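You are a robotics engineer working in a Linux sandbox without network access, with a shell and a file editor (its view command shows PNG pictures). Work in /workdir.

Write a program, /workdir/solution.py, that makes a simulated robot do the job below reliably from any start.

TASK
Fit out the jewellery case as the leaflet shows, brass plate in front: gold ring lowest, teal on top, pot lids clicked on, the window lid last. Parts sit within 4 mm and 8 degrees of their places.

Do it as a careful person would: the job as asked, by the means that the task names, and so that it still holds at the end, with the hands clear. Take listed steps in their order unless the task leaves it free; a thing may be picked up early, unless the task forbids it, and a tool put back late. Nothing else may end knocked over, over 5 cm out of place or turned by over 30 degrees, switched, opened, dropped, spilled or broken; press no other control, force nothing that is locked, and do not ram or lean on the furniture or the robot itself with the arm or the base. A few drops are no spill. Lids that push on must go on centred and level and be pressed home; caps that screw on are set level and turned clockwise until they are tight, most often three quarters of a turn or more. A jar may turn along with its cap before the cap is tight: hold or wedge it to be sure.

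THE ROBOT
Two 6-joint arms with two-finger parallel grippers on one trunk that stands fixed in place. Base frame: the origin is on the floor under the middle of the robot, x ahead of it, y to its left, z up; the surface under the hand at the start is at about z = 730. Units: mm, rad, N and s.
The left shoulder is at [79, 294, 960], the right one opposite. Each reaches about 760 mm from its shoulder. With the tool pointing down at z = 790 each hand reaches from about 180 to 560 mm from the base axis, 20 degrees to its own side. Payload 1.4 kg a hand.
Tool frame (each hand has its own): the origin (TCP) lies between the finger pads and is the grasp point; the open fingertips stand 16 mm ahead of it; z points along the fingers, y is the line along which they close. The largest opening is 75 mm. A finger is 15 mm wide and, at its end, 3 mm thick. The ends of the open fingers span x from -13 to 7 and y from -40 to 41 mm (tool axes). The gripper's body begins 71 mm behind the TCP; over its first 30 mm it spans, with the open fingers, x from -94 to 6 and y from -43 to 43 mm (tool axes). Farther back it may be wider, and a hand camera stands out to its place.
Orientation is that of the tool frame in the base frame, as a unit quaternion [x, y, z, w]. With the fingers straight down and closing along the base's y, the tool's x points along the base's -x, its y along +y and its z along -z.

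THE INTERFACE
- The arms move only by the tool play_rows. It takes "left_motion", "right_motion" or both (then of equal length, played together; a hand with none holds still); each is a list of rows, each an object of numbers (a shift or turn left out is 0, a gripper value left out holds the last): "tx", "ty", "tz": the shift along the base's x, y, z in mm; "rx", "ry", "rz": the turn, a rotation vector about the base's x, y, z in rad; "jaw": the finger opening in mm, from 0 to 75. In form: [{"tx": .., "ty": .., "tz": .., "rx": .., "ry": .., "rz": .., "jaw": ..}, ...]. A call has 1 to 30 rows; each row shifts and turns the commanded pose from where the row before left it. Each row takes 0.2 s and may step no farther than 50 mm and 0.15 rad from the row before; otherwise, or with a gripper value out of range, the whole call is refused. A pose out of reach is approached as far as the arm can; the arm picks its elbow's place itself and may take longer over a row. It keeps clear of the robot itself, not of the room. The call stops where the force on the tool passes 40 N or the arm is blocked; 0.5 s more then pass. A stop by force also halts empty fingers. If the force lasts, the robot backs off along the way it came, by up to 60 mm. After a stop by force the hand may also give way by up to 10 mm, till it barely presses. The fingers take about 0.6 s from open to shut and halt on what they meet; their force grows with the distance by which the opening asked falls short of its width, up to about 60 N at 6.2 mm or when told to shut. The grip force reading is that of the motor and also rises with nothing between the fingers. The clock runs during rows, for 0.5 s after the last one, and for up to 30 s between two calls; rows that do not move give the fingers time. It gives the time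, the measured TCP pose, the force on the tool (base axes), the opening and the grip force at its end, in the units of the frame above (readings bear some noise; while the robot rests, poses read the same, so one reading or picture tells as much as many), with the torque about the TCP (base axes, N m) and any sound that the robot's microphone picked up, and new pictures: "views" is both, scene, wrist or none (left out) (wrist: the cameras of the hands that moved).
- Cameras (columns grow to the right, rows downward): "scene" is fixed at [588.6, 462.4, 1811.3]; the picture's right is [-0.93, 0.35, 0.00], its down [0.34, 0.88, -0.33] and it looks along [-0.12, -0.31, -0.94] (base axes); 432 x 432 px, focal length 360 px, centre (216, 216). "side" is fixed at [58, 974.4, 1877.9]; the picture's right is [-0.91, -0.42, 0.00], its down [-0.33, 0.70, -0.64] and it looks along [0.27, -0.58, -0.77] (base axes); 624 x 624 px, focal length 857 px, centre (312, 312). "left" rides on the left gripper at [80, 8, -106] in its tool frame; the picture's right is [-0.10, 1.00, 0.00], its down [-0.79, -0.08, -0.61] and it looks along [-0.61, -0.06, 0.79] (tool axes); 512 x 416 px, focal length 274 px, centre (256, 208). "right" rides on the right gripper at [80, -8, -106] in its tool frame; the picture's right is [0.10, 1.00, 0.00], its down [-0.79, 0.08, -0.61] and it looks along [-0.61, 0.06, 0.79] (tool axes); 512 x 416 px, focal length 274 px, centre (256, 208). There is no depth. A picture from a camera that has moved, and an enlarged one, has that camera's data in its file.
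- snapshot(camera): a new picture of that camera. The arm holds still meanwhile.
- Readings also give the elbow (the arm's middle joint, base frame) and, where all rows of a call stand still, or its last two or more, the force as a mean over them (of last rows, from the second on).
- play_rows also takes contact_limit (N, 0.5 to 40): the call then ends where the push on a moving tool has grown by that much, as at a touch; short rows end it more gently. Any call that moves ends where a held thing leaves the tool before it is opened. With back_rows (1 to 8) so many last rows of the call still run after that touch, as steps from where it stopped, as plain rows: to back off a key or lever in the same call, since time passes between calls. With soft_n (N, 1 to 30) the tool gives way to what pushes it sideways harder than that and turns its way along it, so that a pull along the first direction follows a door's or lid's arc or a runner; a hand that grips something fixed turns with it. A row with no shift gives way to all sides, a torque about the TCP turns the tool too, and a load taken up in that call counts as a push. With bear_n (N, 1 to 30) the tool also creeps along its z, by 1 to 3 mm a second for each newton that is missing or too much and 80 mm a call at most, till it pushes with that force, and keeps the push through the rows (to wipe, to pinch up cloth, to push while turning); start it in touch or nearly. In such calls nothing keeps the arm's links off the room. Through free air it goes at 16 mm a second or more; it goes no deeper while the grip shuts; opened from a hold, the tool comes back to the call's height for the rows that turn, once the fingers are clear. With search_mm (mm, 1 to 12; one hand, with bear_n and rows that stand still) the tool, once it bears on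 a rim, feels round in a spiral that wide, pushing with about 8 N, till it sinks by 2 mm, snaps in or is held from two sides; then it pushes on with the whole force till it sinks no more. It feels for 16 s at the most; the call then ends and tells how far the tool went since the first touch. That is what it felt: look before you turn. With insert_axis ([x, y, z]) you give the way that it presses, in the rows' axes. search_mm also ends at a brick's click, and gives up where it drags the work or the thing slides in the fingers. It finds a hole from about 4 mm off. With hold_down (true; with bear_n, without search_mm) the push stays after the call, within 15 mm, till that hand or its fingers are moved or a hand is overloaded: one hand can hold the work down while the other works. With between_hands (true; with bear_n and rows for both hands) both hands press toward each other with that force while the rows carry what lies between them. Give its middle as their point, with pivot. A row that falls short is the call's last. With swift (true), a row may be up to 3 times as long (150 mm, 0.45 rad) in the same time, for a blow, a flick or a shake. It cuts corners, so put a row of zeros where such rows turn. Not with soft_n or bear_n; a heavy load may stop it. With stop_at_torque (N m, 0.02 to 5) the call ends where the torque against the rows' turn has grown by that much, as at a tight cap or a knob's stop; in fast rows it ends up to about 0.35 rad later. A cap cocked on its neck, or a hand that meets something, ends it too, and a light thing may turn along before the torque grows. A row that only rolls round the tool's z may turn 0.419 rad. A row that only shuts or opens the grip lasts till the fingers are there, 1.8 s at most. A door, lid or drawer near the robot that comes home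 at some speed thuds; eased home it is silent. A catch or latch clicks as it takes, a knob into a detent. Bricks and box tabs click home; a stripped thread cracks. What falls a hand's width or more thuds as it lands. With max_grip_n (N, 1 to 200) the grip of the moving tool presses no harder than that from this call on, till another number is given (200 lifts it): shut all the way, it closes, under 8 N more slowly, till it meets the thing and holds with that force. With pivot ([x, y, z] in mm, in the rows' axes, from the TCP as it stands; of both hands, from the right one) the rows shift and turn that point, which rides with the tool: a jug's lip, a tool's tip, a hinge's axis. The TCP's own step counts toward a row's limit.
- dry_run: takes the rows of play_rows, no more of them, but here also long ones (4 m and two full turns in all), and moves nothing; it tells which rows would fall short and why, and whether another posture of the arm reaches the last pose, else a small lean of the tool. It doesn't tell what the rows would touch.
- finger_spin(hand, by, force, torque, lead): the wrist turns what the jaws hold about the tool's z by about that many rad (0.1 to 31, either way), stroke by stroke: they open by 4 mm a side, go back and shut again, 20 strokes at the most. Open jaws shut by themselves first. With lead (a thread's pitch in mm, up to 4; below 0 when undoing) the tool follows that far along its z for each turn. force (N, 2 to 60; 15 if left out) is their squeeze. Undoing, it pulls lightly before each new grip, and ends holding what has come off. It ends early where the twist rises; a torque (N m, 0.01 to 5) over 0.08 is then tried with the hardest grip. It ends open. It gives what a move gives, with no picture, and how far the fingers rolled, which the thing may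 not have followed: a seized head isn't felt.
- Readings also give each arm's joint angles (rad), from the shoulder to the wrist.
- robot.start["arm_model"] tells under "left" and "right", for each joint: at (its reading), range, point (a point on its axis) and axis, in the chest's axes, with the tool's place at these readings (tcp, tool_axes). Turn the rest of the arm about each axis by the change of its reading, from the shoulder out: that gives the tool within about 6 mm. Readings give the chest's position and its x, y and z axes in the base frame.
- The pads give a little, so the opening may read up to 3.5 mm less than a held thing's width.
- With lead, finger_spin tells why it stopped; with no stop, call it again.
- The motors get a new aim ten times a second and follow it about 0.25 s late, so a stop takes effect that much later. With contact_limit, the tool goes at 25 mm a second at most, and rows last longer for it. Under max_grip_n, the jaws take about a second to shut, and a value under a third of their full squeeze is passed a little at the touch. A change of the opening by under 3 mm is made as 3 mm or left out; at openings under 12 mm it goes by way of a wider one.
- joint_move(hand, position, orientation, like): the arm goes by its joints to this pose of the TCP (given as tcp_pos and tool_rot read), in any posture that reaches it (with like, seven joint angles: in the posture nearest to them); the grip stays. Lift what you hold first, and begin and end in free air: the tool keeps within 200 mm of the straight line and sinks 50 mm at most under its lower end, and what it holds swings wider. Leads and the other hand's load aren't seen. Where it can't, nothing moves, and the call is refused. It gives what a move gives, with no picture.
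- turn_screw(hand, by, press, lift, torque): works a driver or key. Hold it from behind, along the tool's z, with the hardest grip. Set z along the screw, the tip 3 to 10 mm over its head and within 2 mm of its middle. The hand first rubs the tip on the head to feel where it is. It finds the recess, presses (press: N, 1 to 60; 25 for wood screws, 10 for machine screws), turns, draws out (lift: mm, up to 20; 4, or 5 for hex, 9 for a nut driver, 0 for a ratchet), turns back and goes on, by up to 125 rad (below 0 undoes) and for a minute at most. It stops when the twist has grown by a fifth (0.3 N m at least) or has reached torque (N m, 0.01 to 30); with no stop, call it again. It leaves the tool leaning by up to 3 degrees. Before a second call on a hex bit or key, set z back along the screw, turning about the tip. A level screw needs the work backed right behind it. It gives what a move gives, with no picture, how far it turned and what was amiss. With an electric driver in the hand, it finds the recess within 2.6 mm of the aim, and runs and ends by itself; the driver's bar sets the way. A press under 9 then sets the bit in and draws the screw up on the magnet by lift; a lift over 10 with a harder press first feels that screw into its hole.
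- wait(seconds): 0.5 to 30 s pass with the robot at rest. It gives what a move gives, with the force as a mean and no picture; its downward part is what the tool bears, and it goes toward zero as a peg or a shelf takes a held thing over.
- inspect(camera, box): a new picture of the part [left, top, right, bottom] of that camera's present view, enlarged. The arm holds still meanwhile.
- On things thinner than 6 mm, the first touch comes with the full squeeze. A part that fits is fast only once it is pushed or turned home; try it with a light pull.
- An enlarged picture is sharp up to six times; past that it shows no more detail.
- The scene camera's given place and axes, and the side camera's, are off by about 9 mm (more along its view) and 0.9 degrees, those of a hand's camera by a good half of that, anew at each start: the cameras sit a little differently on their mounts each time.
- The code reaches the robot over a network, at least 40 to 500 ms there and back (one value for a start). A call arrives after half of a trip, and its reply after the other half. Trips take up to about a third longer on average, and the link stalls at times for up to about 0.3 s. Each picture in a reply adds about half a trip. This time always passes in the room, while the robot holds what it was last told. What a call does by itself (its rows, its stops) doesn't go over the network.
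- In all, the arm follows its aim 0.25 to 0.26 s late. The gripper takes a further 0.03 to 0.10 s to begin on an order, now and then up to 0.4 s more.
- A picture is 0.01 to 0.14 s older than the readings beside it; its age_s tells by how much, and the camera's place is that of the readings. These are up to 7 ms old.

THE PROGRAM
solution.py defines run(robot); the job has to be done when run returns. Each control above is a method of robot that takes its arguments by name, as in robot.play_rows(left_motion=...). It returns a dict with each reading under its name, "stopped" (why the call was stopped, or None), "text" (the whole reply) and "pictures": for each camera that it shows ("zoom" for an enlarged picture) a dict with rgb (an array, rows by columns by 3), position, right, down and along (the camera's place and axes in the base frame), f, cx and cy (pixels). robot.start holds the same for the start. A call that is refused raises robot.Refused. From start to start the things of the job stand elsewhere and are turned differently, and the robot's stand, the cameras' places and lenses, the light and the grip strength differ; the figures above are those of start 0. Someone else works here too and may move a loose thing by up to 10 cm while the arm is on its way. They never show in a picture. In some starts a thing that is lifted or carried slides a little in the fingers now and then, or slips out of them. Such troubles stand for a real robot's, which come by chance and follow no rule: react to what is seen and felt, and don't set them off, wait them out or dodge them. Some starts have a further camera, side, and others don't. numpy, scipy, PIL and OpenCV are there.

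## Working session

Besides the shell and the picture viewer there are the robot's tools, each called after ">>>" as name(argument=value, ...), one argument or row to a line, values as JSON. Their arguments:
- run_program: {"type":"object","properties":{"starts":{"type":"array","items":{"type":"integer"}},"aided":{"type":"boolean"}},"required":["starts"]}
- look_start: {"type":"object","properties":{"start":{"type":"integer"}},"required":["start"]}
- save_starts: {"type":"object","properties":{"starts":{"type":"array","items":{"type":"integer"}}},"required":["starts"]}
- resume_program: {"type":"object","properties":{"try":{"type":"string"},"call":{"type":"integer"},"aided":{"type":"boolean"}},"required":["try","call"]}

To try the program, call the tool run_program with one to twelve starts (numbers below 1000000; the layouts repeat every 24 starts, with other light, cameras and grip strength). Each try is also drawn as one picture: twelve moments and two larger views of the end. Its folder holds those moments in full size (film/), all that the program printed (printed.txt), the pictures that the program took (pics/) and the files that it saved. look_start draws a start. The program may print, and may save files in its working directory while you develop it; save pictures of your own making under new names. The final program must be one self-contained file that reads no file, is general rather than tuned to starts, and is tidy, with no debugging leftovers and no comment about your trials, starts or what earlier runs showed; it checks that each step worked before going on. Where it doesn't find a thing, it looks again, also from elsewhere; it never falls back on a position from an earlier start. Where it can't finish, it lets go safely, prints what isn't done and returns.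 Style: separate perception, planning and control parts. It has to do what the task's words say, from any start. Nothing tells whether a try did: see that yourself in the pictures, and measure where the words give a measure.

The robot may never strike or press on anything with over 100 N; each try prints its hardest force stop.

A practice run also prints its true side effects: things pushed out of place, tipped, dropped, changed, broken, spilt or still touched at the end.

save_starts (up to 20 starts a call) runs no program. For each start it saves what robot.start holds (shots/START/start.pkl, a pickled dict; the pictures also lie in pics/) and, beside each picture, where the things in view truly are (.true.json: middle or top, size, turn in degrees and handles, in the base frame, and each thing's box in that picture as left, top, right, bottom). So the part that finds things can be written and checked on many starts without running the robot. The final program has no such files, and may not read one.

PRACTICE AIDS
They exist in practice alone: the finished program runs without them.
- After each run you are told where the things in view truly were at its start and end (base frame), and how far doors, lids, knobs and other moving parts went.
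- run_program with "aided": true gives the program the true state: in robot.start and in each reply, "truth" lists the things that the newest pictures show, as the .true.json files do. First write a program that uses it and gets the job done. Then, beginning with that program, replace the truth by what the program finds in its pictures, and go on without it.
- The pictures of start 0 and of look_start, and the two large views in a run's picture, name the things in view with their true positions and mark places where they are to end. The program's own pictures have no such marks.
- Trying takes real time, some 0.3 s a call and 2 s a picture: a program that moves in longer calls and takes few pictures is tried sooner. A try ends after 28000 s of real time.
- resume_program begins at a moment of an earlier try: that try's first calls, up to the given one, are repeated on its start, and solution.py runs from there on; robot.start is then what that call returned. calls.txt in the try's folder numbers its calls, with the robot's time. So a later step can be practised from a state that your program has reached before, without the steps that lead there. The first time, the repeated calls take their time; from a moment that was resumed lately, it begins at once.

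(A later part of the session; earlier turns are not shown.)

```bash
cd /workdir; cat src/60_hand.py
```

```text
# ============================================================================ control

STILL = np.zeros(6)
SHOULDER = np.eye(6)[1]


def surest_step(rows, error, allowed, scatter):
    """The joint step, with some of the allowed joints, that promises the least error given the scatter of a step."""
    def step_with(used):
        chosen = rows * used
        return np.linalg.solve(chosen.T @ chosen + np.eye(6) / 0.1 ** 2, chosen.T @ error)

    def promise(step):
        return np.sum((error - rows @ step) ** 2) + np.sum((rows * scatter(step) * (step != 0)) ** 2)

    return min(map(step_with, grid(*[range(1 + each) for each in allowed])[1:]), key=promise)


class Hand:
    """One arm with its gripper and camera. It is steered joint by joint, ahead of each joint's friction."""

    ROW_KEYS = ('tx', 'ty', 'tz', 'rx', 'ry', 'rz')
    ROW_GRAIN = np.repeat([10, 10000], 3)
    STIFFNESS = np.array([80, 80, 80, 10, 10, 10]) * 1e3
    JERK = np.array([0.4, 0.8, 2.5, 0.4, 0.4, 0.4]) / 1e3
    HOP_SCATTER = np.array([1.0, 4, 5, 1.5, 1.2, 1.5]) / 1e3
    KICK = np.array([4, 9, 0, 2.5, 5, 3]) / 1e3

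    def __init__(self, robot, side):
        self.robot, self.side = robot, side
        self.kinematics = Kinematics(robot.start, side)
        self.calibration = Calibration(self.kinematics, robot.start, side)
        self.friction = Friction(self.kinematics)
        self.motor = self.aim = self.kinematics.motor_angles(robot.start, side)
        self.command = self.kinematics.pose(self.aim)
        self.slack = self.heading = STILL
        self.kicks = {sign: self.KICK.copy() for sign in (1, -1)}
        self.snapped = False
        self.grasp = self.load = self.partner = None
        self.reply, self.picture = robot.start, robot.start['pictures'][side]

    @property
    def q(self):
        return self.calibration.links(self.motor, self.slack)

    @property
    def pose(self):
        return self.kinematics.pose(self.q)

    @property
    def gap(self):
        return self.reply[f'{self.side}_finger_gap']

    @property
    def holding(self):
        return bool(self.grasp) and self.gap > max(self.grasp.width - 4.8, self.grasp.width / 2)

    @property
    def cargo(self):
        """Points round the held part, in the tool frame."""
        return apply(inverse(self.grasp.pose), self.load.shape.hull) if self.grasp else np.zeros((0, 3))

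    @property
    def foot(self):
        """The middle of the held part's underside, in the tool frame."""
        return inverse(self.grasp.pose)[:3, 3]

    @property
    def force(self):
        return np.array(self.reply.get(f'{self.side}_mean force', self.reply[f'{self.side}_force']))

    @property
    def body(self):
        return Body(Gripper(self.gap), self.pose)

    def view(self):
        """What the hand's camera sees now."""
        if self.picture is None:
            self.picture = self.listen(self.robot.snapshot(camera=self.side))['pictures'][self.side]
        return View(self.picture, self.pose @ self.calibration.mount, [self.body])

    def closeup(self, point, width=135):
        """An enlarged view of about so many mm round a point."""
        plain = View(self.robot.start['pictures'][self.side], self.pose @ self.calibration.mount, [self.body])
        half = plain.size / 2 * min(width * plain.scale(point) / plain.size[0], 1)
        middle = plain.project(point).clip(half, plain.size - half)
        box = np.r_[middle - half, middle + half].round().astype(int).tolist()
        return View(self.listen(self.robot.inspect(camera=self.side, box=box))['pictures']['zoom'], plain.camera, plain.hands)

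    def aim_for(self, q, direction):
        """The motor aims that bring the links to q, moving in the given directions (0: stay)."""
        motor = q - self.calibration.bias(q - self.calibration.offset) + self.calibration.play * direction
        return motor + self.lead(q, direction)

    def lead(self, q, direction):
        """How far the aims must be ahead of the motors, for friction and for the weight of the held part."""
        lifting = self.kinematics.jacobian(q)[2] * self.load.kind.weight / self.STIFFNESS if self.load else 0
        return self.friction.lead(q, direction) + lifting

    def take_in(self, reply, direction=STILL):
        motor = self.kinematics.motor_angles(reply, self.side)
        drifted = np.clip(self.slack + (motor - self.motor) / np.maximum(self.calibration.play, 5e-4), -1, 1)
        self.reply, self.motor, self.slack = reply, motor, np.where(direction, direction, drifted)
        self.picture = (reply.get('pictures') or {}).get(self.side)
        self.listen(reply)

    def listen(self, reply):
        """Note whether the last that was heard of a lid was its snapping on."""
        for sound in re.findall('snap|click|pop', ' '.join(re.findall('^heard:.*', reply['text'], re.MULTILINE))):
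            self.snapped = self.partner.snapped = sound != 'pop'
        return reply

    def restart(self):
        """Give the robot the present posture as its aim, so that both count rows from the same pose again."""
        self.aim, self.heading = self.kinematics.confined(self.aim_for(self.q, STILL)), STILL
        self.command = pose = self.kinematics.pose(self.aim)
        log('   restart', self.side, pose[:3, 3]) #dev
        try:
            self.take_in(self.robot.joint_move(hand=self.side, position=pose[:3, 3].tolist(), like=list(self.reply[f'{self.side}_joint angles']),
                                               orientation=Rotation.from_matrix(pose[:3, :3]).as_quat().tolist()))
        except self.robot.Refused as refusal:
            raise Trouble(f'the {self.side} arm cannot go on: {refusal}') from refusal

    def play(self, aims, direction=STILL, jaw=None, look=False, **options):
        """Send one row for each set of motor aims, and take in the readings."""
        rows = []
        for aim in aims:
            self.aim = self.kinematics.confined(aim)
            step = difference(self.kinematics.pose(self.aim), self.command)
            parts = int(max(norm(step[:3]) / 49, norm(step[3:]) / 0.148)) + 1
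            step = np.round(step / parts * self.ROW_GRAIN) / self.ROW_GRAIN
            rows += [dict(zip(self.ROW_KEYS, step.tolist())) for _ in range(parts)]
            self.command = nudged(self.command, step * parts)
        if jaw is not None:
            rows[0]['jaw'] = float(np.clip(jaw, 0, 75))
        for first in range(0, len(rows), 30):
            shown = {'views': 'wrist'} if look and first + 30 >= len(rows) else {}
            reply = self.robot.play_rows(**{f'{self.side}_motion': rows[first:first + 30]}, **shown, **options)
            self.partner.take_in(reply)
            if reply['stopped'] or 'out of reach' in reply['text']:
                self.take_in(reply)
                self.restart()
                if reply['stopped']:
                    raise Trouble(f'the {self.side} arm stopped: {reply["stopped"]}')
                raise OutOfReach(f'the {self.side} arm fell short')
        self.take_in(reply, direction)

    def follow(self, path, speed=32.0, free=True, **options):
        """Move along a list of joint angles at about so many mm a row, easing in at the end."""
        path = np.array([self.q, *path])
        poses = [self.kinematics.pose(q) for q in path]
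        steps = np.array([difference(b, a) for a, b in itertools.pairwise(poses)])
        lengths = np.r_[0, np.cumsum(np.max([norm(steps[:, :3], axis=1), 280 * norm(steps[:, 3:], axis=1),
                                             200 * np.abs(np.diff(path, axis=0)).max(1)], axis=0) + 1e-6)]
        left, stride = [0.0], min(speed, 3.0)
        while left[-1] + 1.3 * stride < lengths[-1]:
            left.append(left[-1] + stride)
            stride = min(speed, stride * 1.9, (lengths[-1] - left[-1]) / 2 + 3)
        rows = np.array([np.interp(lengths[-1] - np.array(left[::-1]), lengths, column) for column in path.T]).T
        aims = [self.aim_for(path[0], 0.8 * np.sign(rows[0] - path[0]) * (np.abs(rows[0] - path[0]) > 0.002))]
        direction, mark, run = STILL, path[0], STILL
        for q in rows:
            moved = np.abs(q - mark) > 0.002
            heading = np.where(moved, np.sign(q - mark), direction)
            run = np.where(heading == direction, run, 0) + np.abs(q - mark) * moved
            direction, mark = heading, np.where(moved, q, mark)
            aims.append(self.aim_for(q, direction))
        self.heading = direction
        self.play(aims + aims[-1:], direction * (run > 0.006), **options)
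        if free and np.abs(self.q - path[-1]).max() < 0.025:
            if self.load and self.load.kind.weight > 1: log('   leads', direction * (run > 0.015), 1e3 * (self.aim - self.motor - self.lead(self.q, direction)), self.kinematics.jacobian(self.q)[2] / 80) #dev
            self.friction.learn(self.q, direction * (run > 0.015), self.aim - self.motor - self.lead(self.q, direction))

    def go(self, poses, **options):
        """Move the tool through a list of poses."""
        self.follow([self.kinematics.nearest(pose) for pose in poses], **options)

    def travel(self, poses, **options):
        """Move through free air, and make sure of arriving."""
        try:
            self.go(poses, **options)
            if np.abs(self.q - self.kinematics.nearest(poses[-1])).max() < 0.035:
                return
            log('   off goal', (self.q - self.kinematics.solve(poses[-1])[0]) * 1e3) #dev
            self.restart()
        except OutOfReach:
            pass
        self.go(straight(self.pose, poses[-1]), **options)

    def set_jaw(self, opening, **options):
        self.play([self.aim], jaw=opening, **options)

    def relax(self):
        """Stop pressing on whatever the tool touches."""
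        self.heading = STILL
        self.play([self.aim_for(self.q, STILL)] * 2)

    def rise(self):
        """Stop pressing, and draw the hand straight up to where it can travel."""
        self.relax()
        self.go(straight(self.pose, hover_over(shift(Z * 10) @ self.pose, self.cargo)), speed=12, free=False)

    def miss(self, goal, point):
        """By how much the tool is off a goal: the shift that a point of it lacks, and the turn."""
        return np.r_[apply(goal, point) - apply(self.pose, point), difference(goal, self.pose)[3:]]

    def creep(self, goal, point, tolerance):
        """Make one small step to a goal, weighing the miss of a point on the tool and the turn by a tolerance.

        A joint that goes on in its last direction makes a surer step than one that has to turn round, and
        the elbow moves in jerks, so of all sets of joints the one is used that promises the least miss.
        """
        q, error = self.q, self.miss(goal, point) / tolerance
        rows = self.kinematics.jacobian(q, apply(self.pose, point)) / np.array(tolerance)[:, None]
        step = surest_step(rows, error, [1] * 6, lambda each: self.JERK + 0.6 * self.friction.NOISE * (np.sign(each) != self.heading))
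        step /= max(1, np.abs(step).max() / 0.06)
        direction = np.sign(step)
        fresh = self.aim_for(q + step, direction * np.where(np.abs(step) < 0.008, 0.9, 1.0))
        aim = np.where((direction == self.heading) | (direction == 0), self.aim + step, fresh)
        self.heading = np.where(direction, direction, self.heading)
        # The robot ignores very small steps, so the shoulder is rocked within its friction on the way.
        self.play([aim - SHOULDER * 0.012 * (self.heading[1] or 1), aim, aim])

    def hop(self, step):
        """Turn joints by small angles, one after the other and each from rest, while friction holds the others."""
        direction, start = np.sign(step), self.motor
        stroke = step + self.calibration.play * (direction - self.slack) * np.abs(direction)
        kicks = np.where(direction > 0, self.kicks[1], -self.kicks[-1])
        rest = start + self.lead(self.q, STILL)
        driven = start + stroke + self.lead(self.q, direction) + kicks
        aims = [rest]
        for joint in np.eye(6, dtype=bool)[direction != 0]:
            rest = rest + stroke * joint
            aims += [np.where(joint, driven, rest)] * 3 + [rest]
        self.heading = STILL
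        self.play(aims)
        _hops.append((_R.calls, self.side, step, stroke, self.motor - start, kicks)) #dev
        made = (self.motor - start) * direction
        shortfall = np.clip(np.abs(stroke) - made, -0.006, 0.006) + 0.002 * (made < 0.25 * np.abs(stroke))
        for sign, learnt in self.kicks.items():
            learnt += 0.35 * shortfall * (direction == sign) * (1 - SHOULDER)
            learnt.clip(self.KICK - 0.011, self.KICK + 0.011, out=learnt)

    def poise(self, goal, point, weights, tolerance, height):
        """Hold a point on the tool at a height from which the shoulder alone will swing it to a goal.

        The weights turn the miss that it would have there into shares of what is allowed. The last corrections are
        made without the shoulder and the elbow, which cannot make fine steps. Tells whether none was needed.
        """
        q = self.kinematics.nearest(goal)
        start = self.kinematics.pose(q + SHOULDER * height / self.kinematics.jacobian(q, apply(goal, point))[2, 1])
        for count in range(8):
            miss, rows = self.miss(start, point), self.kinematics.jacobian(self.q, apply(self.pose, point))
            at_goal = weights @ (np.eye(6) - np.outer(rows[:, 1], np.eye(6)[2]) / rows[2, 1])
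            error, effects = at_goal @ miss, at_goal @ rows
            log('   poise', error, '%.1f' % miss[2]) #dev
            if np.abs(error).max() < (1 if count else 1.3) and -5 < miss[2] < 1.2:
                return count == 0
            step = surest_step(effects, error, [1, 0, 0, 1, 1, not self.load.kind.round], lambda _: self.HOP_SCATTER)
            lack = miss[2] - rows[2] @ step
            if np.abs(error - effects @ step).max() < 0.95 and np.abs(step).max() < 0.03:
                self.hop(step + SHOULDER * lack / rows[2, 1] * (not -5 < lack < 1.2))
            else:
                self.creep(start, point, tolerance)
        return False

    def swing(self, point, level):
        """Lower a point on the tool to a level by the shoulder alone, until it is held up; gives how far it is short."""
        for extra in (0, 0.004, 0.009):
            here = apply(self.pose, point)
            if here[2] < level + 1.2:
                break
            self.hop(SHOULDER * ((level - here[2]) / self.kinematics.jacobian(self.q, here)[2, 1] + extra))
        return apply(self.pose, point)[2] - level

    def trim(self, goal, point, tolerance, tries=5):
        """Bring a point on the tool to where it is at the goal."""
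        for _ in range(tries):
            if np.abs(self.miss(goal, point) / tolerance).max() < 1:
                break
            self.creep(goal, point, tolerance)
        log('   trim', _, self.miss(goal, point) * [1, 1, 1, 1e3, 1e3, 1e3]) #dev

    def sink(self, goal, point, tolerance, stride=4.0):
        """Lower a point on the tool to its goal step by step, until it is held up; gives how far it is short."""
        height = least = -self.miss(goal, point)[2]
        waits = 0
        while height > 1.2 and waits < 3:
            stage = shift(Z * max(height - (3 if waits else stride), 0)) @ goal
            self.creep(stage, point, tolerance)
            height = -self.miss(goal, point)[2]
            log('   sink %.1f' % height, self.miss(stage, point) * [1, 1, 1, 1e3, 1e3, 1e3], self.force[2]) #dev
            waits = 0 if height < least - 1 else waits + 1 + (self.force[2] > 6.5)
            least = min(least, height)
        return height

    def yield_to(self, forces, point):
        """Let a point on the tool follow one force after the other along a floor, with the motors aimed past their friction."""
        rows = self.kinematics.jacobian(self.q, point)[:3]
        headings = np.linalg.solve(rows[:, :3], unit(np.array(forces) * [1, 1, 0.01]).T).T
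        directions = np.pad(np.clip(headings * 2000, -1, 1), ((0, 0), (0, 3)))
        self.play([self.aim_for(self.q, direction) + force @ rows / self.STIFFNESS for force, direction in zip(forces, directions)])

    def press(self, force):
        """Push down with the fingertips, with a further force that grows slowly; it leans half as much as they do."""
        push = force * unit(self.pose[:3, 2] - Z)
        change = self.kinematics.jacobian(self.q, apply(self.pose, Gripper.TIP * Z))[:3].T @ push / self.STIFFNESS
        self.play([self.aim + share * change for share in (0.25, 0.5, 0.75, 1, 1, 1)])
```

```bash
cd /workdir; cat src/50_plan.py
```

```text
# ============================================================================ planning

CRUISE = MAT + 74
Move = namedtuple('Move', 'hand grasp start opening release parting halt cost')


def bearing(hand, point):
    way = point - hand.kinematics.base
    return np.arctan2(way[1], way[0])


def view_poses(hand, point, distances, leans, scene, floor=CRUISE):
    """Safe postures in which the camera sees a point clear of the fingers: joint angles and cameras."""
    axes = np.array([tool_axes(yaw + bearing(hand, point), lean, side) for yaw, lean, side in grid(span(1.5, 0.375), leans, span(0.4, 0.4))])
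    ahead = np.array([distance * unit(np.array([0, -above, 1])) for distance, above in grid(distances, [0.25, 0.42])])
    poses = np.repeat(axes, len(ahead), axis=0)
    poses[:, :3, 3] = point - apply(axes @ hand.calibration.mount, ahead).reshape(-1, 3)
    q, room = hand.kinematics.solve(poses)
    poses, q = poses[room > 0.14], q[room > 0.14]
    skin = apply(poses, Gripper(75).skin()[::2])
    safe = (skin[..., 2].min(1) > floor) & (stand_room(skin).min(1) > 25) & (scene.leaflet_room(skin).min(1) > 25)
    return q[safe], poses[safe] @ hand.calibration.mount


def sight(cameras, spots, scene):
    """How well each camera shows each spot beyond its fingers and over the case's walls, and the direction in which it sees it."""
    way = spots - cameras[:, None, :3, 3]
    x, y, z = np.moveaxis(way @ cameras[:, :3, :3], -1, 0)
    framed = (np.abs(x) < 0.8 * z) & (y > -0.66 * z) & (y < -0.16 * z)
    at_rim = spots + way * np.maximum(scene.case[2, 3] + RIM - spots[:, 2:], 0) / way[..., 2:]
    walled, open_above = (largest(np.abs(apply(inverse(scene.case), points)[..., :2]) - (INNER_X, INNER_Y)) < 0 for points in (spots, at_rim))
    return framed * (open_above | ~walled) * np.abs(unit(way)[..., 2]) ** 1.5 * np.minimum(300 / norm(way, axis=-1), 1.3), unit(way)


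def lookout(hand, scene, spots, known=(), floor=CRUISE + 10):
    """The posture that adds most to what the known views show of some spots, and how much it adds."""
    options = [view_poses(hand, spot, [220, 290, 370, 460], np.arange(-0.45, 0.8, 0.2), scene, floor) for spot in spots[::len(spots) // 9 + 1]]
    q, cameras = map(np.concatenate, zip(*options))
    if not len(q):
        return None, 0.0
    gain, directions = sight(cameras, spots, scene)
    for view in known:
        quality, direction = sight(view.camera[None], spots, scene)
        alike = np.exp(-(norm(directions - direction, axis=-1) / 0.35) ** 2)
        gain *= 1 - np.minimum(quality / 0.6, 1) * (0.6 + 0.4 * alike)
    gain = gain.mean(1) / (1 + 0.04 * np.abs(q - hand.q).sum(1))
    return q[gain.argmax()], gain.max()


def end_view(hands, scene, part):
    """The hand, and its posture, whose camera best shows one end of a long part."""
    middle, length, options = apply(part.pose, part.shape.core.mean(0)), part.pose[:3, 0], []
    for hand in hands:
        q, cameras = view_poses(hand, middle, [220, 290, 370], np.arange(-0.45, 0.8, 0.2), scene, CRUISE + 10)
        for posture, eye in zip(q, cameras[:, :3, 3]):
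            end = middle + length * np.sign((eye - middle) @ length) * part.shape.bounds[1][0]
            hidden = any(body.hides(end[None] - 5 * Z, eye)[0] for body in scene.bodies(but=part))
            options.append((min(abs(unit(eye - middle) @ length), 0.8) - norm(eye - middle) / 1500 - hidden, hand, posture))
    if not options:
        raise Trouble(f'no camera can be brought to look at the {part.name}')
    return max(options, key=lambda option: option[0])[1:]


def clearance(limbs, others):
    return (norm(limbs[:, None, :3] - others[:, :3], axis=-1) - limbs[:, None, 3] - others[:, 3]).min()


def watch_post(helper, hand, scene, part, pose):
    """A posture, clear of the working hand, from which the helper best sees what that hand's camera cannot of a held part."""
    tool, middle = pose @ hand.grasp.pose, apply(pose, part.shape.core.mean(0))
    working = np.vstack([hand.kinematics.limbs(q) for q in (hand.q, hand.kinematics.solve(shift(-30 * Z) @ tool)[0])])
    q, cameras = view_poses(helper, middle, [270, 330, 400, 480], np.arange(-0.1, 1.1, 0.15), scene, CRUISE + 5)
    way = unit(cameras[:, :3, 3] - middle)
    merit = (0.25 + np.abs(way @ tool[:3, 1])) * np.minimum(way[:, 2] / 0.5, 1) / norm(cameras[:, :3, 3] - middle, axis=1) ** 0.5
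    core = apply(pose, part.shape.core)
    blockers = [Body(Gripper(hand.gap), tool), Body(CASE, scene.case)]
    options = []
    for k in np.argsort(-merit):
        if clearance(helper.kinematics.limbs(q[k]), working) > 55:
            view = View(helper.robot.start['pictures'][helper.side], cameras[k], [Body(Gripper(75), helper.kinematics.pose(q[k]))])
            options.append((merit[k] * view.sees(core, blockers, 15).mean(), k))
            if len(options) == 40:
                break
    for _, k in sorted(options, reverse=True):
        path = helper.kinematics.solve(np.array(route(helper, helper.kinematics.pose(q[k]), scene)))[0]
        if min(clearance(helper.kinematics.limbs(each), working) for each in path) > 45:
            return q[k]
    return None


def calibration_tour(hand, scene, count):
    """Postures that differ as much as they can and all show the case from safely above."""
    options = view_poses(hand, apply(scene.case, [0, 0, 30]), [230, 300, 380], [-0.15, 0.1, 0.35, 0.6], scene, MAT + 120)[0]
    chosen, scale = [hand.q], np.array([1, 1.5, 1.2, 1.2, 2, 0.6])
    while len(chosen) <= min(count, len(options)):
        chosen.append(options[norm((options[:, None] - chosen) * scale, axis=2).min(1).argmax()])
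    tour, rest = chosen[:1], chosen[1:]
    while rest:
        tour.append(rest.pop(int(np.argmin(np.abs(np.array(rest) - tour[-1]).max(1)))))
    return tour[1:]


def straight(start, goal):
    """Poses along the straight way from one pose to another."""
    step = difference(goal, start)
    count = int(max(norm(step[:3]) / 8, norm(step[3:]) / 0.05)) + 1
    return [nudged(start, step * (k + 1) / count) for k in range(count)]


def route(hand, goal, scene, load=np.zeros((0, 3))):
    """Poses along a way to the goal: up, across at a safe height and clear of the leaflet, and down."""
    points = np.vstack([Gripper(75).skin(), load])
    first, last = hover_over(hand.pose, load), hover_over(goal, load)
    ends = [hand.kinematics.confined(hand.kinematics.solve(pose)[0]) for pose in (first, last)]
    across = np.array([hover_over(hand.kinematics.pose(q), load) for q in np.linspace(*ends, 25)[1:-1]])
    ramp = np.minimum(np.arange(1, 24), np.arange(23, 0, -1)).clip(0, 4) / 4
    for _ in range(4):
        lack = np.maximum(30 * ramp - scene.leaflet_room(apply(across, points)).min(1), 0)
        across[:, 0, 3] -= np.maximum(lack, gaussian_filter1d(1.5 * lack, 2.5) * ramp)
        lack = np.maximum(25 * ramp - stand_room(apply(across, points)).min(1), 0)
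        across[:, [0, 2], 3] += 0.7 * np.maximum(lack, gaussian_filter1d(1.5 * lack, 2.5) * ramp)[:, None]
    return straight(hand.pose, first) + list(across) + [last] + straight(last, goal)


def posture_costs(hand, tools):
    """How awkward it is for an arm to hold its tool at each pose and to lift it from there; a stretched arm is unsteady."""
    q, room = hand.kinematics.solve(tools)
    lifted, lifted_room = hand.kinematics.solve(shift(Z * 70) @ tools)
    room, bend = np.minimum(room, lifted_room + 0.05), (q + lifted)[..., 2] / 2 - hand.kinematics.straight
    slant = np.arccos(np.clip(-tools[..., 2, 2], -1, 1))
    cost = 1.5 * slant ** 2 + 40 * np.maximum(0.35 - room, 0) ** 2 + 0.1 * q[..., 5] ** 2 + 0.5 * q[..., 4] ** 2
    return np.where((room > 0.03) & (slant < 1.1), cost + 45 * np.maximum(0.75 - bend, 0) ** 2, np.inf)


def crowding_costs(tools, opening, scene, part, ground):
    """How nearly the hand, opened so far, touches other things at each tool pose."""
    skin = Gripper(opening).skin()
    margin = np.interp(skin[:, 2], [-70, -20], [5, 0])
    points = apply(tools, skin)
    above = (points[..., 2] - ground - margin).min(1)
    cost = np.where(above > -0.5, 0.1 * np.maximum(3 - above, 0) ** 2, np.inf) + blindness_costs(tools, scene)
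    for room in scene.leaflet_room(points).min(1), stand_room(points).min(1) + 3:
        cost += np.where(room > 3, 0.005 * np.maximum(25 - room, 0) ** 2, np.inf)
    row, column = np.nonzero((points[..., 2] < MAT + 70) & np.isfinite(cost)[:, None])
    points, case = points[row, column], Body(CASE, scene.case)
    x, y, _ = points.T.copy()
    for body in scene.bodies(but=part):
        near = np.flatnonzero(np.maximum(np.abs(x - body.pose[0, 3]), np.abs(y - body.pose[1, 3])) < norm(body.high[:2]) + 16)
        if not len(near):
            continue
        wanted = 4.0 if case.distance(body.pose[None, :3, 3], 60)[0] < 45 else 10.0
        room = np.full(len(tools), wanted)
        np.minimum.at(room, row[near], body.distance(points[near], 16) - margin[column[near]])
        cost += np.where(room > 0.05 * wanted, 4 * (1 - room / wanted) ** 2, np.inf)
    return cost


def release_opening(width):
    return min(max(width + 4, 13), 75)


def pick_openings(width):
    """Openings with which to come down on a thing, each with its cost."""
    return [(min(width + 20, 75), 0.0), (min(width + 10, 75), 1.0), (release_opening(width), 3.0)]


def release_openings(width):
    """Openings with which to let go of a thing, each with its cost."""
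    return [(opening, 0.15 * cost) for opening, cost in pick_openings(width)]


def repeat_costs(hand, tools, part):
    """How much each tool pose resembles those with which the hand has had no luck at this part."""
    cost = np.zeros(tools.shape[:-2])
    for side, tool in part.failures:
        turned = norm(tools[..., :3, :3] - tool[:3, :3], axis=(-2, -1)) / 0.4
        cost += 2.5 * (side == hand.side) * np.exp(-turned ** 2 - (norm(tools[..., :3, 3] - tool[:3, 3], axis=-1) / 30) ** 2)
    return cost


def sway(hand, kind, pose):
    """The motion that takes a part from its place to where it is when it has just swung in, near side first."""
    gate = kind.gates[-1]
    if not gate.dip:
        return np.eye(4)
    return shift(gate.dip * Z - 2 * outward_of(hand, pose)) @ entry(hand, kind, pose, gate)[0] @ inverse(pose)


def blindness_costs(tools, scene):
    """How far the hand's camera sinks behind the walls while the hand works in the case."""
    heights = apply(tools, [Gripper.EYE])[:, 0, 2] - MAT
    return 0.002 * np.maximum(RIM + 35 - heights, 0) ** 2 * scene.within_case(tools[0])


def grasp_table(hand, scene, part, grasps, variants, openings, ground, motion=np.eye(4)):
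    """For each grasp of a part its least cost over some (pose, cost) variants, with that pose and opening.

    There has to be room for the open fingers, and for the closed ones after a further motion.
    """
    poses = np.array([pose @ twin for pose, _ in variants for twin in part.kind.twins])
    tools = poses[:, None] @ np.array([grasp.pose for grasp in grasps])
    base = posture_costs(hand, tools) + repeat_costs(hand, tools, part)
    base += np.repeat([cost for _, cost in variants], len(part.kind.twins))[:, None]
    widths, ranks = np.array([grasp.width for grasp in grasps]), base.argsort(0).argsort(0)
    cost, chosen = np.full(base.shape, np.inf), np.zeros(base.shape)
    for width, (first, last) in itertools.product(np.unique(widths), itertools.pairwise([0, 2, 8, np.inf])):
        for opening, extra in openings(width):
            todo = (base + extra < cost.min(0)) & (widths == width) & (first <= ranks) & (ranks < last)
            crowding = np.zeros(base.shape)
            for stage, gap in (np.eye(4), opening), (motion, width):
                if todo.any():
                    crowding[todo] = np.maximum(crowding[todo], crowding_costs(stage @ tools[todo], gap, scene, part, ground))
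                    todo &= base + extra + crowding < cost
            cost[todo], chosen[todo] = base[todo] + extra + crowding[todo], opening
    best, columns = cost.argmin(0), np.arange(len(grasps))
    return cost[best, columns], poses[best], chosen[best, columns]


def lowest(shape, pose):
    return apply(pose, shape.hull)[:, 2].min()


def pick_variants(part):
    """The part's pose, and for light blocks and racked dividers also poses into which closing fingers will ease it."""
    variants = [(part.pose, 0.0)]
    if part.kind in (ROLL, PILLOW) and not part.inside:
        centre = apply(part.pose, [0, 0, 18])
        variants += [(turn(Z * angle * DEG, centre) @ part.pose, 0.22 * abs(angle)) for angle in (10, -10, 20, -20)]
        if tilt_of(part.pose) < 0.5:
            variants += [(part.pose @ turn(X * angle * DEG, 20 * Z), 0.25 * abs(angle)) for angle in (8, -8, 14, -14)]
    if part.racked:
        variants += [(part.pose @ turn(X * angle * DEG, 4 * Z), 0.15 * abs(angle)) for angle in (4, -4, 7, -7)]
    return variants


def halts(hands, scene, part):
    """Roomy spots on the mat where a part can be put down for a new grasp: handy for both arms, or for one."""
    spots = apply(scene.table, grid(np.arange(-185, 90, 15), np.arange(-410, 420, 15), [0]))
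    spots[:, 2] = MAT
    room = np.min([body.distance(spots + Z * height, 90) for body in scene.bodies(but=part) for height in (6, 20)], axis=0)
    room -= norm(part.shape.hull[:, :2], axis=1).max()
    reaches = [norm(spots[:, :2] - hand.kinematics.base[:2], axis=1) for hand in hands]
    chosen = []
    for reach in [np.maximum(*reaches)] * 3 + reaches:
        cost = np.where(room > 8, np.abs(reach - 420) / 30 - np.minimum(room, 35) / 15, np.inf)
        if np.isfinite(cost.min()):
            chosen.append(spots[cost.argmin()])
            room[norm(spots - chosen[-1], axis=1) < 50] = 0
    return chosen


def destination(scene, part):
    """Where a part belongs now: in the case, and in line with the parts that it goes onto or between."""
    place = part.place.copy()
    if part.onto:
        place[:2, 3] = np.mean([apply(inverse(scene.case) @ other.pose, 28 * Z)[:2] for other in part.onto], axis=0)
    return scene.case @ place


def misplacement(scene, part, pose):
    """How far a part at a pose is from its place, as a share of the 4 mm and 8 degrees that are allowed; less in a seat."""
    pose, middle = inverse(scene.case) @ pose, np.mean(part.shape.bounds, axis=0)
    place, at = nearest_twin(part.kind, part.place, pose), apply(pose, middle)
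    if part.kind is ROLL:
        # Its cell is so tight that a roll cannot be too far toward a wall.
        at[:2] = at[:2].clip((CELL_X - 0.7, CELL_Y - 24), (CELL_X + 0.7, CELL_Y + 24))
    x, y, z = at - apply(place, middle)
    return max(norm([x, y, max(z, 0)]) / 4, norm(difference(pose, place)[3:]) / ((5 if part.kind.releases is NESTING else 8) * DEG))


def is_plugged(scene, lid):
    """Whether a pot lid's plug is in the mouth of its pot all round, so that a press will send it home."""
    feet = apply(inverse(destination(scene, lid)) @ lid.pose, lid.kind.feet)
    return norm(feet.mean(0)[:2]) < 2.2 and feet[:, 2].mean() < lid.kind.gates[0].height - 1.7


def nearest_twin(kind, pose, near):
    """Of the poses that look the same as this one, that which is turned least from another."""
    if kind.round:
        return pose @ turn(Z * yaw_of(inverse(pose) @ near))
    return min(pose @ kind.twins, key=lambda twin: norm(difference(twin, near)[3:]))


def outward_of(hand, pose):
    return unit((pose[:3, 3] - hand.kinematics.base) * [1, 1, 0])


def entry(hand, kind, pose, gate):
    """A part's pose tipped so that its near side enters a gate first, and weights that turn a miss there into shares of the play."""
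    outward = outward_of(hand, pose)
    arms = kind.feet @ pose[:3, :3].T * [1, 1, 0]
    reach = arms @ outward
    spin = np.linalg.lstsq(np.cross(arms, Z), gate.dip * reach / max(reach.max(), 15), rcond=1e-3)[0]
    axes = _spin(2, np.arctan2(outward[1], outward[0]) if kind.round else yaw_of(pose))
    tilts = 1.7 / np.maximum(np.abs(kind.feet[:, 1::-1]).max(0), 35)
    return turn(spin, pose[:3, 3]) @ pose, np.kron(np.eye(2), axes.T) / np.r_[gate.play[:2], 1, tilts, gate.play[2]][:, None]


def clear_aim(part, gate):
    """By how much a part is held aside of its place, along and across that, while it passes a gate."""
    if part.kind is not ROLL:
        return np.zeros(2)
    inward = 3.5 if gate.height > 0 else 1.2 * min(part.repairs, 1)
    return np.array([gate.aside, inward * (CELL_Y - part.place[1, 3]) / 22])


def likeliest_aim(play, catches):
    """Where a gate most likely is, from where it is seen, given the aims at which a part has caught on it."""
    offsets = grid(span(2, 0.25), span(2, 0.25))
    odds = np.exp(-0.5 * np.sum(offsets ** 2, axis=1))
    for catch in catches:
        odds *= 1 - 0.45 * np.exp(-np.sum((offsets - catch / play) ** 2, axis=1))
    return offsets[odds.argmax()] * play


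def hover_over(tool, load=np.zeros((0, 3))):
    """The tool pose raised until the hand and its load are clear of everything on the table."""
    points = apply(tool, np.vstack([Gripper(75).skin(), load]))
    levels = np.where(stand_room(points * [1, 1, 0]) < 15, STAND_TOP + 15, CRUISE)
    return shift(Z * max(0, (levels - points[:, 2]).max())) @ tool


def order_by_reach(hands, scene):
    """Within the leaflet's step for the soft parts and the post, take the near ones first: they are in the way of the far."""
    slots = [k for k, part in enumerate(scene.parts) if part.kind in (POST, PILLOW, ROLL)]
    places = [part.place for part in scene.parts if part.kind is ROLL]
    ordered = sorted((scene.parts[k] for k in slots), key=lambda part: min(norm(part.pose[:3, 3] - hand.kinematics.base) for hand in hands))
    for k, part in zip(slots, ordered):
        scene.parts[k], part.place = part, places.pop(0) if part.kind is ROLL else part.place
    rolls = [part for part in ordered if part.kind is ROLL]
    rolls[-1].onto = rolls[:-1]


def find_blocker(hands, scene, part):
    """The loose part without which an arm could take this one, if there is any."""
    loose = [other for other in scene.parts if other is not part and not other.inside and other.kind.radius < 50 and other.pose is not None]
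    loose.sort(key=lambda other: norm(other.pose[:3, 3] - part.pose[:3, 3]))
    trial = copy.copy(scene)
    for count, other in enumerate(loose[:5], 1):
        trial.parts = [each for each in scene.parts if each not in loose[:count]]
        if plan_move(hands, trial, part):
            return other
    return None


def plan_press(hands, scene, part):
    """The hand, and its tool pose, with which shut fingers press most squarely on the middle of a pot lid."""
    grasps, options = pinches(0, [(0, 0, 14)]), []
    for hand in hands:
        costs, poses, _ = grasp_table(hand, scene, part, grasps, [(destination(scene, part), 0.0)], lambda _: [(0, 0.0)], MAT)
        tools = poses @ np.array([grasp.pose for grasp in grasps])
        costs += 6 * (1 + tools[:, 2, 2])
        options.append((costs.min(), hand, tools[costs.argmin()]))
    return min(options, key=lambda option: option[0])[1:]


def plan_move(hands, scene, part, holder=None, aside=False):
    """The next move on the cheapest way of a part to its place: straight there, or to a halt for a new grasp.

    If a hand holds the part already, the move goes on from the grip that it has. A part that is only to be
    put aside goes to a halt. Gives None where there is no way.
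    """
    def tables(variants, openings, ground, motions=(np.eye(4), np.eye(4))):
        rows = [grasp_table(hand, scene, part, grasps, variants, openings, ground, motion) for hand, motion in zip(hands, motions)]
        return [np.array(column) for column in zip(*rows)]

    grasps = part.kind.grasps + ([holder.grasp] if holder else [])
    goal, own = destination(scene, part), np.array([grasp.cost for grasp in grasps])
    pick, starts, openings = tables(pick_variants(part), pick_openings, lowest(part.shape, part.pose))
    if holder:
        pick[:] = np.inf
        pick[hands.index(holder), -1] = 0
    onward, releases, partings = tables([(goal @ pose, cost) for pose, cost in part.kind.releases], release_openings, MAT,
                                        [sway(hand, part.kind, goal) for hand in hands])
    halting = np.zeros(onward.shape, bool)
    if not np.isfinite(pick.min()):
        return None
    if aside or (part.kind.radius < 50 and (pick + own + onward).min() > onward.min() + 4.5):
        rests = part.kind.rests if part.kind is ROLL and tilt_of(part.pose) > 0.5 else part.kind.rests[:1]
        tipped = UPRIGHT + (rocked((0, 10.5, 0), (12, 20), 0.1) if len(rests) > 1 else [])
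        stops = []
        for spot, rest in itertools.product(halts(hands, scene, part), rests):
            upright = tilt_of(rest) < 0.1
            for yaw in [0] if part.kind.round else np.arange(0, 180 if upright else 360, 30) * DEG:
                pose = standing(*spot, yaw) @ rest
                put = tables([(pose @ change, cost) for change, cost in (tipped if upright else UPRIGHT)], release_openings, MAT)
                stops.append((put, tables([(pose, 0.0)], pick_openings, MAT)[0]))
        for _ in rests:
            known = np.zeros(onward.shape) if aside else onward.copy()
            onward[aside] = np.inf
            for (put, poses, gaps), again in stops:
                via = put + 3 + (again + own + known).min()
                better = via < onward
                onward[better], releases[better], partings[better], halting[better] = via[better], poses[better], gaps[better], True
    total = pick + own + onward
    best = np.unravel_index(total.argmin(), total.shape)
    if not np.isfinite(total[best]):
        return None
    return Move(hands[best[0]], grasps[best[1]], inverse(part.pose) @ starts[best], openings[best],
                releases[best] if halting[best] else inverse(goal) @ releases[best], partings[best], halting[best], total[best])
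```

```bash
cd /workdir; cat src/20_arm.py
```

```text
# ============================================================================ models of the arms

JOINTS = [0, 1, 3, 4, 5, 6]
STAND_TOP = 876.0


def _spin(axis, angles):
    """Rotation matrices about one coordinate axis for an array of angles."""
    i, j = (axis + 1) % 3, (axis + 2) % 3
    out = np.zeros(np.shape(angles) + (3, 3))
    out[..., axis, axis] = 1
    out[..., i, i] = out[..., j, j] = np.cos(angles)
    out[..., j, i] = np.sin(angles)
    out[..., i, j] = -out[..., j, i]
    return out


def stand_room(points):
    """How far points are from where the robot halts before its own stand: the top plate and the two pedestals on it."""
    x, y, z = np.moveaxis(points, -1, 0)
    plate = np.max([x - 163, z - STAND_TOP, np.abs(y) - 450], axis=0)
    return np.minimum(plate, np.maximum(np.hypot(x - 60, np.abs(y) - 300) - 75, z - 1060))


class Kinematics:
    """A yaw joint, three pitch joints, a side joint and a roll joint, solved in closed form.

    Angles are counted right-handed from the pose with arm and tool pointing straight up.
    """

    ZERO = np.array([0, 0, 0, 0, np.pi / 2, 0])

    def __init__(self, start, side):
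        model = start['arm_model'][side]
        points = np.array(model['point'])[JOINTS] + np.round(start['chest position'])
        axes = unit(np.array(model['axis'])[JOINTS])
        motion, at, along = np.eye(4), [], []
        for point, axis, angle in zip(points, axes, self.ZERO - np.array(model['at'])[JOINTS]):
            at.append(apply(motion, point))
            along.append(motion[:3, :3] @ axis)
            motion = motion @ turn(axis * angle, point)
        tcp = apply(motion, model['tcp'] + np.round(start['chest position']))
        wrist = np.r_[at[5][:2], at[4][2]]
        self.signs = np.sign(np.sum(along * np.array([Z, Y, Y, Y, X, Z]), axis=1))
        self.limits = np.sort(self.angles(np.array(model['range']).T), axis=0)
        self.base = np.r_[at[0][:2], at[1][2]]
        self.links = np.diff([self.base, at[1], at[2], at[3], wrist, tcp], axis=0) * [1, 0, 1]
        self.straight = -np.arctan2(self.links[2, 0], self.links[2, 2])

    def angles(self, readings):
        return (np.asarray(readings)[..., JOINTS] - self.ZERO) * self.signs

    def chain(self, q):
        """The tool pose, a point on each joint axis, and the axes."""
        rotation, point, points, axes = np.eye(3), self.base, [], []
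        for axis, angle, link in zip((2, 1, 1, 1, 0, 2), q, (0, 1, 2, 3, None, 4)):
            points.append(point)
            axes.append(rotation[:, axis])
            rotation = rotation @ _spin(axis, angle)
            if link is not None:
                point = point + rotation @ self.links[link]
        return frame(rotation, point), np.array(points), np.array(axes)

    def pose(self, q):
        return self.chain(q)[0]

    def jacobian(self, q, point=None):
        pose, points, axes = self.chain(q)
        point = pose[:3, 3] if point is None else point
        return np.vstack([np.cross(axes, point - points).T, axes.T])

    def solve(self, poses):
        """Elbow-up joint angles for one pose or many, and how far they are from any limit."""
        rotation = poses[..., :3, :3]
        wrist = poses[..., :3, 3] - rotation @ self.links[4] - self.base
        heading = np.arctan2(wrist[..., 1], wrist[..., 0])
        local = _spin(2, -heading) @ rotation
        pitch = np.arctan2(local[..., 0, 2], local[..., 2, 2]) % (2 * np.pi)
        out = np.hypot(wrist[..., 0], wrist[..., 1]) - self.links[0, 0] - self.links[3, 2] * np.sin(pitch)
        up = wrist[..., 2] - self.links[3, 2] * np.cos(pitch)
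        upper, fore = norm(self.links[1]), norm(self.links[2])
        cosine = (out ** 2 + up ** 2 - upper ** 2 - fore ** 2) / (2 * upper * fore)
        bend = np.arccos(np.clip(cosine, -1, 1))
        shoulder = np.arctan2(out, up) - np.arctan2(fore * np.sin(bend), upper + fore * np.cos(bend))
        elbow = bend + self.straight
        q = np.stack([heading, shoulder, elbow, pitch - shoulder - elbow,
                      -np.arcsin(np.clip(local[..., 1, 2], -1, 1)),
                      np.arctan2(local[..., 1, 0], local[..., 1, 1])], -1)
        room = np.minimum(q - self.limits[0], self.limits[1] - q).min(-1)
        return q, np.minimum(room, np.where(cosine < 1, bend - 0.2, 0.8 - cosine))

    def confined(self, q):
        """The nearest joint angles that the arm can be told to take."""
        low = self.limits[0].copy()
        low[2] = self.straight + 0.1
        return np.clip(q, low + 0.005, self.limits[1] - 0.005)

    def nearest(self, pose):
        """Joint angles for a pose; where it is out of reach, the tool leans as little as will bring it there."""
        across = unit(np.cross(Z, pose[:3, 3] - self.base))
        q, room = self.solve(pose)
        if room < 0.03:
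            leans = np.array(sorted(span(0.6, 0.01), key=abs))
            q, room = self.solve(np.array([turn(across * lean, pose[:3, 3]) @ pose for lean in leans]))
            q = q[np.argmax(np.minimum(room, 0.03) - 0.1 * np.abs(leans))]
        return self.confined(q)

    def limbs(self, q):
        """Balls, as centre and radius, that cover the arm and its hand."""
        pose, points, _ = self.chain(q)
        spine = np.vstack([np.linspace(a, b, 7) for a, b in itertools.pairwise(points[1:5])])
        return np.vstack([np.c_[spine, np.full(len(spine), 50)], np.pad(apply(pose, Gripper(75).skin()[::5]), ((0, 0), (0, 1)), constant_values=8)])

    def weight_torques(self, q):
        """Roughly what the arm's own weight puts on each joint, in N m."""
        pose, points, axes = self.chain(q)
        masses = [(1.3, points[1:3].mean(0), 2), (1.0, points[2:4].mean(0), 3), (0.6, points[3:5].mean(0), 4),
                  (0.25, apply(pose, [-44, 0, -130]), 5), (0.7, apply(pose, [-40, 0, -80]), 6)]
        torques = np.zeros(6)
        for mass, centre, carriers in masses:
            lever = centre - points[:carriers]
            torques[:carriers] += 0.00981 * mass * (lever[:, 0] * axes[:carriers, 1] - lever[:, 1] * axes[:carriers, 0])
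        return torques

    def motor_angles(self, reply, side):
        """The joint readings, sharpened by the finer readings of the tool and the elbow."""
        q = self.angles(reply[f'{side}_joint angles'])
        tool = frame(Rotation.from_quat(reply[f'{side}_tool_rot']).as_matrix(), reply[f'{side}_tcp_pos'])
        pose, points, _ = self.chain(q)
        rows = np.vstack([self.jacobian(q), self.jacobian(q, points[2])[:3] * [1, 1, 0, 0, 0, 0], np.eye(6)])
        misses = np.r_[difference(tool, pose), reply[f'{side}_elbow'] - points[2], np.zeros(6)]
        noise = np.repeat([0.12, 0.0009, 0.15, 0.0006], [3, 3, 3, 6])
        return q + np.linalg.lstsq(rows / noise[:, None], misses / noise, rcond=None)[0]
```

```bash
cd /workdir; grep -n "=== K" runs/039_start165/out.txt; grep -n "TROUBLE\| plan\|replan\|restart\|stopped" runs/039_start165/out.txt | head -80
```

```text
45:27|  plan long divider L w5 o25 s0/0 h0 t0 c0.2
47:29|  plan long divider L w5 o25 s1/0 h0 t0 c0.2
140:113|  plan short divider L w5 o25 s1/0 h0 t0 c0.1
200:172|  plan short divider L w5 o25 s1/1 h0 t0 c0.1
257:231|  plan ring post L w15 o35 s7/5 h0 t12 c0.5
262:232|  plan ring post L w15 o35 s15/8 h0 t12 c0.5
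305:280|  plan ring roll R w21 o41 s38/41 h0 t18 c5.2
309:283|  plan ring roll R w21 o41 s0/0 halt(224,-197)t0 c5.4
326:305|  plan ring roll L w21 o41 s23/26 h0 t13 c2.1
330:308|  plan ring roll L w21 o41 s21/26 h0 t13 c1.8
342:320|  replan ring roll L w21 o41 s26/28 h0 t18 c2.0
381:361|  plan pillow R w44 o64 s3/11 h0 t8 c1.7
383:363|  plan pillow R w44 o64 s3/11 h0 t8 c1.7
422:406|  plan ring roll R w21 o41 s22/23 halt(248,206)t0 c4.9
438:428|    TEXT stopped in row 2 (right hand): the arm was blocked; the commanded pose is now the measured one ['stopped in row 2 (right hand): the arm was blocked; the commanded pose is now the measured one']
439:428|    restart right [ 237.8  253.7  798.2]
440:429| TROUBLE the right arm stopped: stopped in row 2 (right hand): the arm was blocked; the commanded pose is now the measured one
441:431|    TEXT stopped in row 2 (right hand): the arm was blocked; the commanded pose is now the measured one ['stopped in row 2 (right hand): the arm was blocked; the commanded pose is now the measured one']
442:431|    restart right [ 237.7  253.3  798.1]
443:432| TROUBLE the right arm stopped: stopped in row 2 (right hand): the arm was blocked; the commanded pose is now the measured one
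444:434|    TEXT stopped in row 2 (right hand): the arm was blocked; the commanded pose is now the measured one ['stopped in row 2 (right hand): the arm was blocked; the commanded pose is now the measured one']
445:434|    restart right [ 237.7  253.1  797.8]
446:435| TROUBLE the right arm stopped: stopped in row 2 (right hand): the arm was blocked; the commanded pose is now the measured one
447:438|    TEXT stopped in row 9 (right hand): the arm was blocked; the commanded pose is now the measured one ['stopped in row 9 (right hand): the arm was blocked; the commanded pose is now the measured one']
448:438|    restart right [ 236.8  250.5  853.9]
449:439| TROUBLE the right arm stopped: stopped in row 9 (right hand): the arm was blocked; the commanded pose is now the measured one
450:441|    TEXT stopped in row 4 (right hand): the arm was blocked; the commanded pose is now the measured one ['stopped in row 4 (right hand): the arm was blocked; the commanded pose is now the measured one']
451:441|    restart right [ 236.4  249.3  860.5]
452:442| TROUBLE the right arm stopped: stopped in row 4 (right hand): the arm was blocked; the commanded pose is now the measured one
453:444|    TEXT stopped in row 4 (right hand): the arm was blocked; the commanded pose is now the measured one ['stopped in row 4 (right hand): the arm was blocked; the commanded pose is now the measured one']
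454:444|    restart right [ 236.2  248.6  869.6]
455:445| TROUBLE the right arm stopped: stopped in row 4 (right hand): the arm was blocked; the commanded pose is now the measured one
456:446|    TEXT stopped in row 2 (right hand): the arm was blocked; the commanded pose is now the measured one ['stopped in row 2 (right hand): the arm was blocked; the commanded pose is now the measured one']
457:446|    restart right [ 236.1  248.3  869.5]
458:447| TROUBLE the right arm stopped: stopped in row 2 (right hand): the arm was blocked; the commanded pose is now the measured one
459:449|  plan ring roll L w21 o41 s0/13 h0 t13 c1.4
462:452|  plan ring roll L w21 o41 s1/13 h0 t13 c1.4
507:507|  plan ring roll R w21 o41 s39/45 halt(247,191)t0 c11.1
517:520|  replan ring roll R w21 o41 s45/57 halt(247,191)t0 c10.5
523:528|    TEXT stopped in row 1 (right hand): the arm was blocked; the commanded pose is now the measured one ['stopped in row 1 (right hand): the arm was blocked; the commanded pose is now the measured one']
524:528|    restart right [ 241.1  201.4  818.0]
525:529| TROUBLE the right arm stopped: stopped in row 1 (right hand): the arm was blocked; the commanded pose is now the measured one
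526:530|    TEXT stopped in row 1 (right hand): the arm was blocked; the commanded pose is now the measured one ['stopped in row 1 (right hand): the arm was blocked; the commanded pose is now the measured one']
527:530|    restart right [ 241.0  201.3  817.8]
528:531| TROUBLE the right arm stopped: stopped in row 1 (right hand): the arm was blocked; the commanded pose is now the measured one
529:532|    TEXT stopped in row 1 (right hand): the arm was blocked; the commanded pose is now the measured one ['stopped in row 1 (right hand): the arm was blocked; the commanded pose is now the measured one']
530:532|    restart right [ 241.0  201.2  817.7]
531:533| TROUBLE the right arm stopped: stopped in row 1 (right hand): the arm was blocked; the commanded pose is now the measured one
532:534|    TEXT stopped in row 1 (right hand): the arm was blocked; the commanded pose is now the measured one ['stopped in row 1 (right hand): the arm was blocked; the commanded pose is now the measured one']
533:534|    restart right [ 240.9  201.2  817.7]
534:535| TROUBLE the right arm stopped: stopped in row 1 (right hand): the arm was blocked; the commanded pose is now the measured one
535:536|    TEXT stopped in row 2 (right hand): the arm was blocked; the commanded pose is now the measured one ['stopped in row 2 (right hand): the arm was blocked; the commanded pose is now the measured one']
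536:536|    restart right [ 241.0  201.2  817.7]
537:537| TROUBLE the right arm stopped: stopped in row 2 (right hand): the arm was blocked; the commanded pose is now the measured one
538:538|    TEXT stopped in row 2 (right hand): the arm was blocked; the commanded pose is now the measured one ['stopped in row 2 (right hand): the arm was blocked; the commanded pose is now the measured one']
539:538|    restart right [ 241.0  201.2  817.7]
540:539| TROUBLE the right arm stopped: stopped in row 2 (right hand): the arm was blocked; the commanded pose is now the measured one
541:540|    TEXT stopped in row 2 (right hand): the arm was blocked; the commanded pose is now the measured one ['stopped in row 2 (right hand): the arm was blocked; the commanded pose is now the measured one']
542:540|    restart right [ 241.0  201.3  817.8]
543:541| TROUBLE the right arm stopped: stopped in row 2 (right hand): the arm was blocked; the commanded pose is now the measured one
544:542|    TEXT stopped in row 2 (right hand): the arm was blocked; the commanded pose is now the measured one ['stopped in row 2 (right hand): the arm was blocked; the commanded pose is now the measured one']
545:542|    restart right [ 241.0  201.3  817.8]
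546:543| TROUBLE the right arm stopped: stopped in row 2 (right hand): the arm was blocked; the commanded pose is now the measured one
547:544|    TEXT stopped in row 2 (right hand): the arm was blocked; the commanded pose is now the measured one ['stopped in row 2 (right hand): the arm was blocked; the commanded pose is now the measured one']
548:544|    restart right [ 241.0  201.3  817.9]
549:545| TROUBLE the right arm stopped: stopped in row 2 (right hand): the arm was blocked; the commanded pose is now the measured one
550:546|    TEXT stopped in row 2 (right hand): the arm was blocked; the commanded pose is now the measured one ['stopped in row 2 (right hand): the arm was blocked; the commanded pose is now the measured one']
551:546|    restart right [ 241.0  201.4  817.9]
552:547| TROUBLE the right arm stopped: stopped in row 2 (right hand): the arm was blocked; the commanded pose is now the measured one
553:548|    TEXT stopped in row 2 (right hand): the arm was blocked; the commanded pose is now the measured one ['stopped in row 2 (right hand): the arm was blocked; the commanded pose is now the measured one']
554:548|    restart right [ 241.0  201.4  817.9]
555:549| TROUBLE the right arm stopped: stopped in row 2 (right hand): the arm was blocked; the commanded pose is now the measured one
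556:550|    TEXT stopped in row 2 (right hand): the arm was blocked; the commanded pose is now the measured one ['stopped in row 2 (right hand): the arm was blocked; the commanded pose is now the measured one']
557:550|    restart right [ 241.0  201.4  817.9]
558:551| TROUBLE the right arm stopped: stopped in row 2 (right hand): the arm was blocked; the commanded pose is now the measured one
559:551| GIVE UP the ring roll could not be brought to its place (the right arm stopped: stopped in row 2 (right hand): the arm was blocked; the commanded pose is now the measured one)
```

```bash
cd /workdir; grep -n "=== K" runs/039_start158/out.txt | tail -3; L=$(grep -n "=== K" runs/039_start158/out.txt | tail -1 | cut -d: -f1); tail -n +$L runs/039_start158/out.txt | grep -v "poise\|sink\|trim\|  case" | cut -c1-220 | head -150
```

```text
tail: invalid number of lines: ‘+’
```

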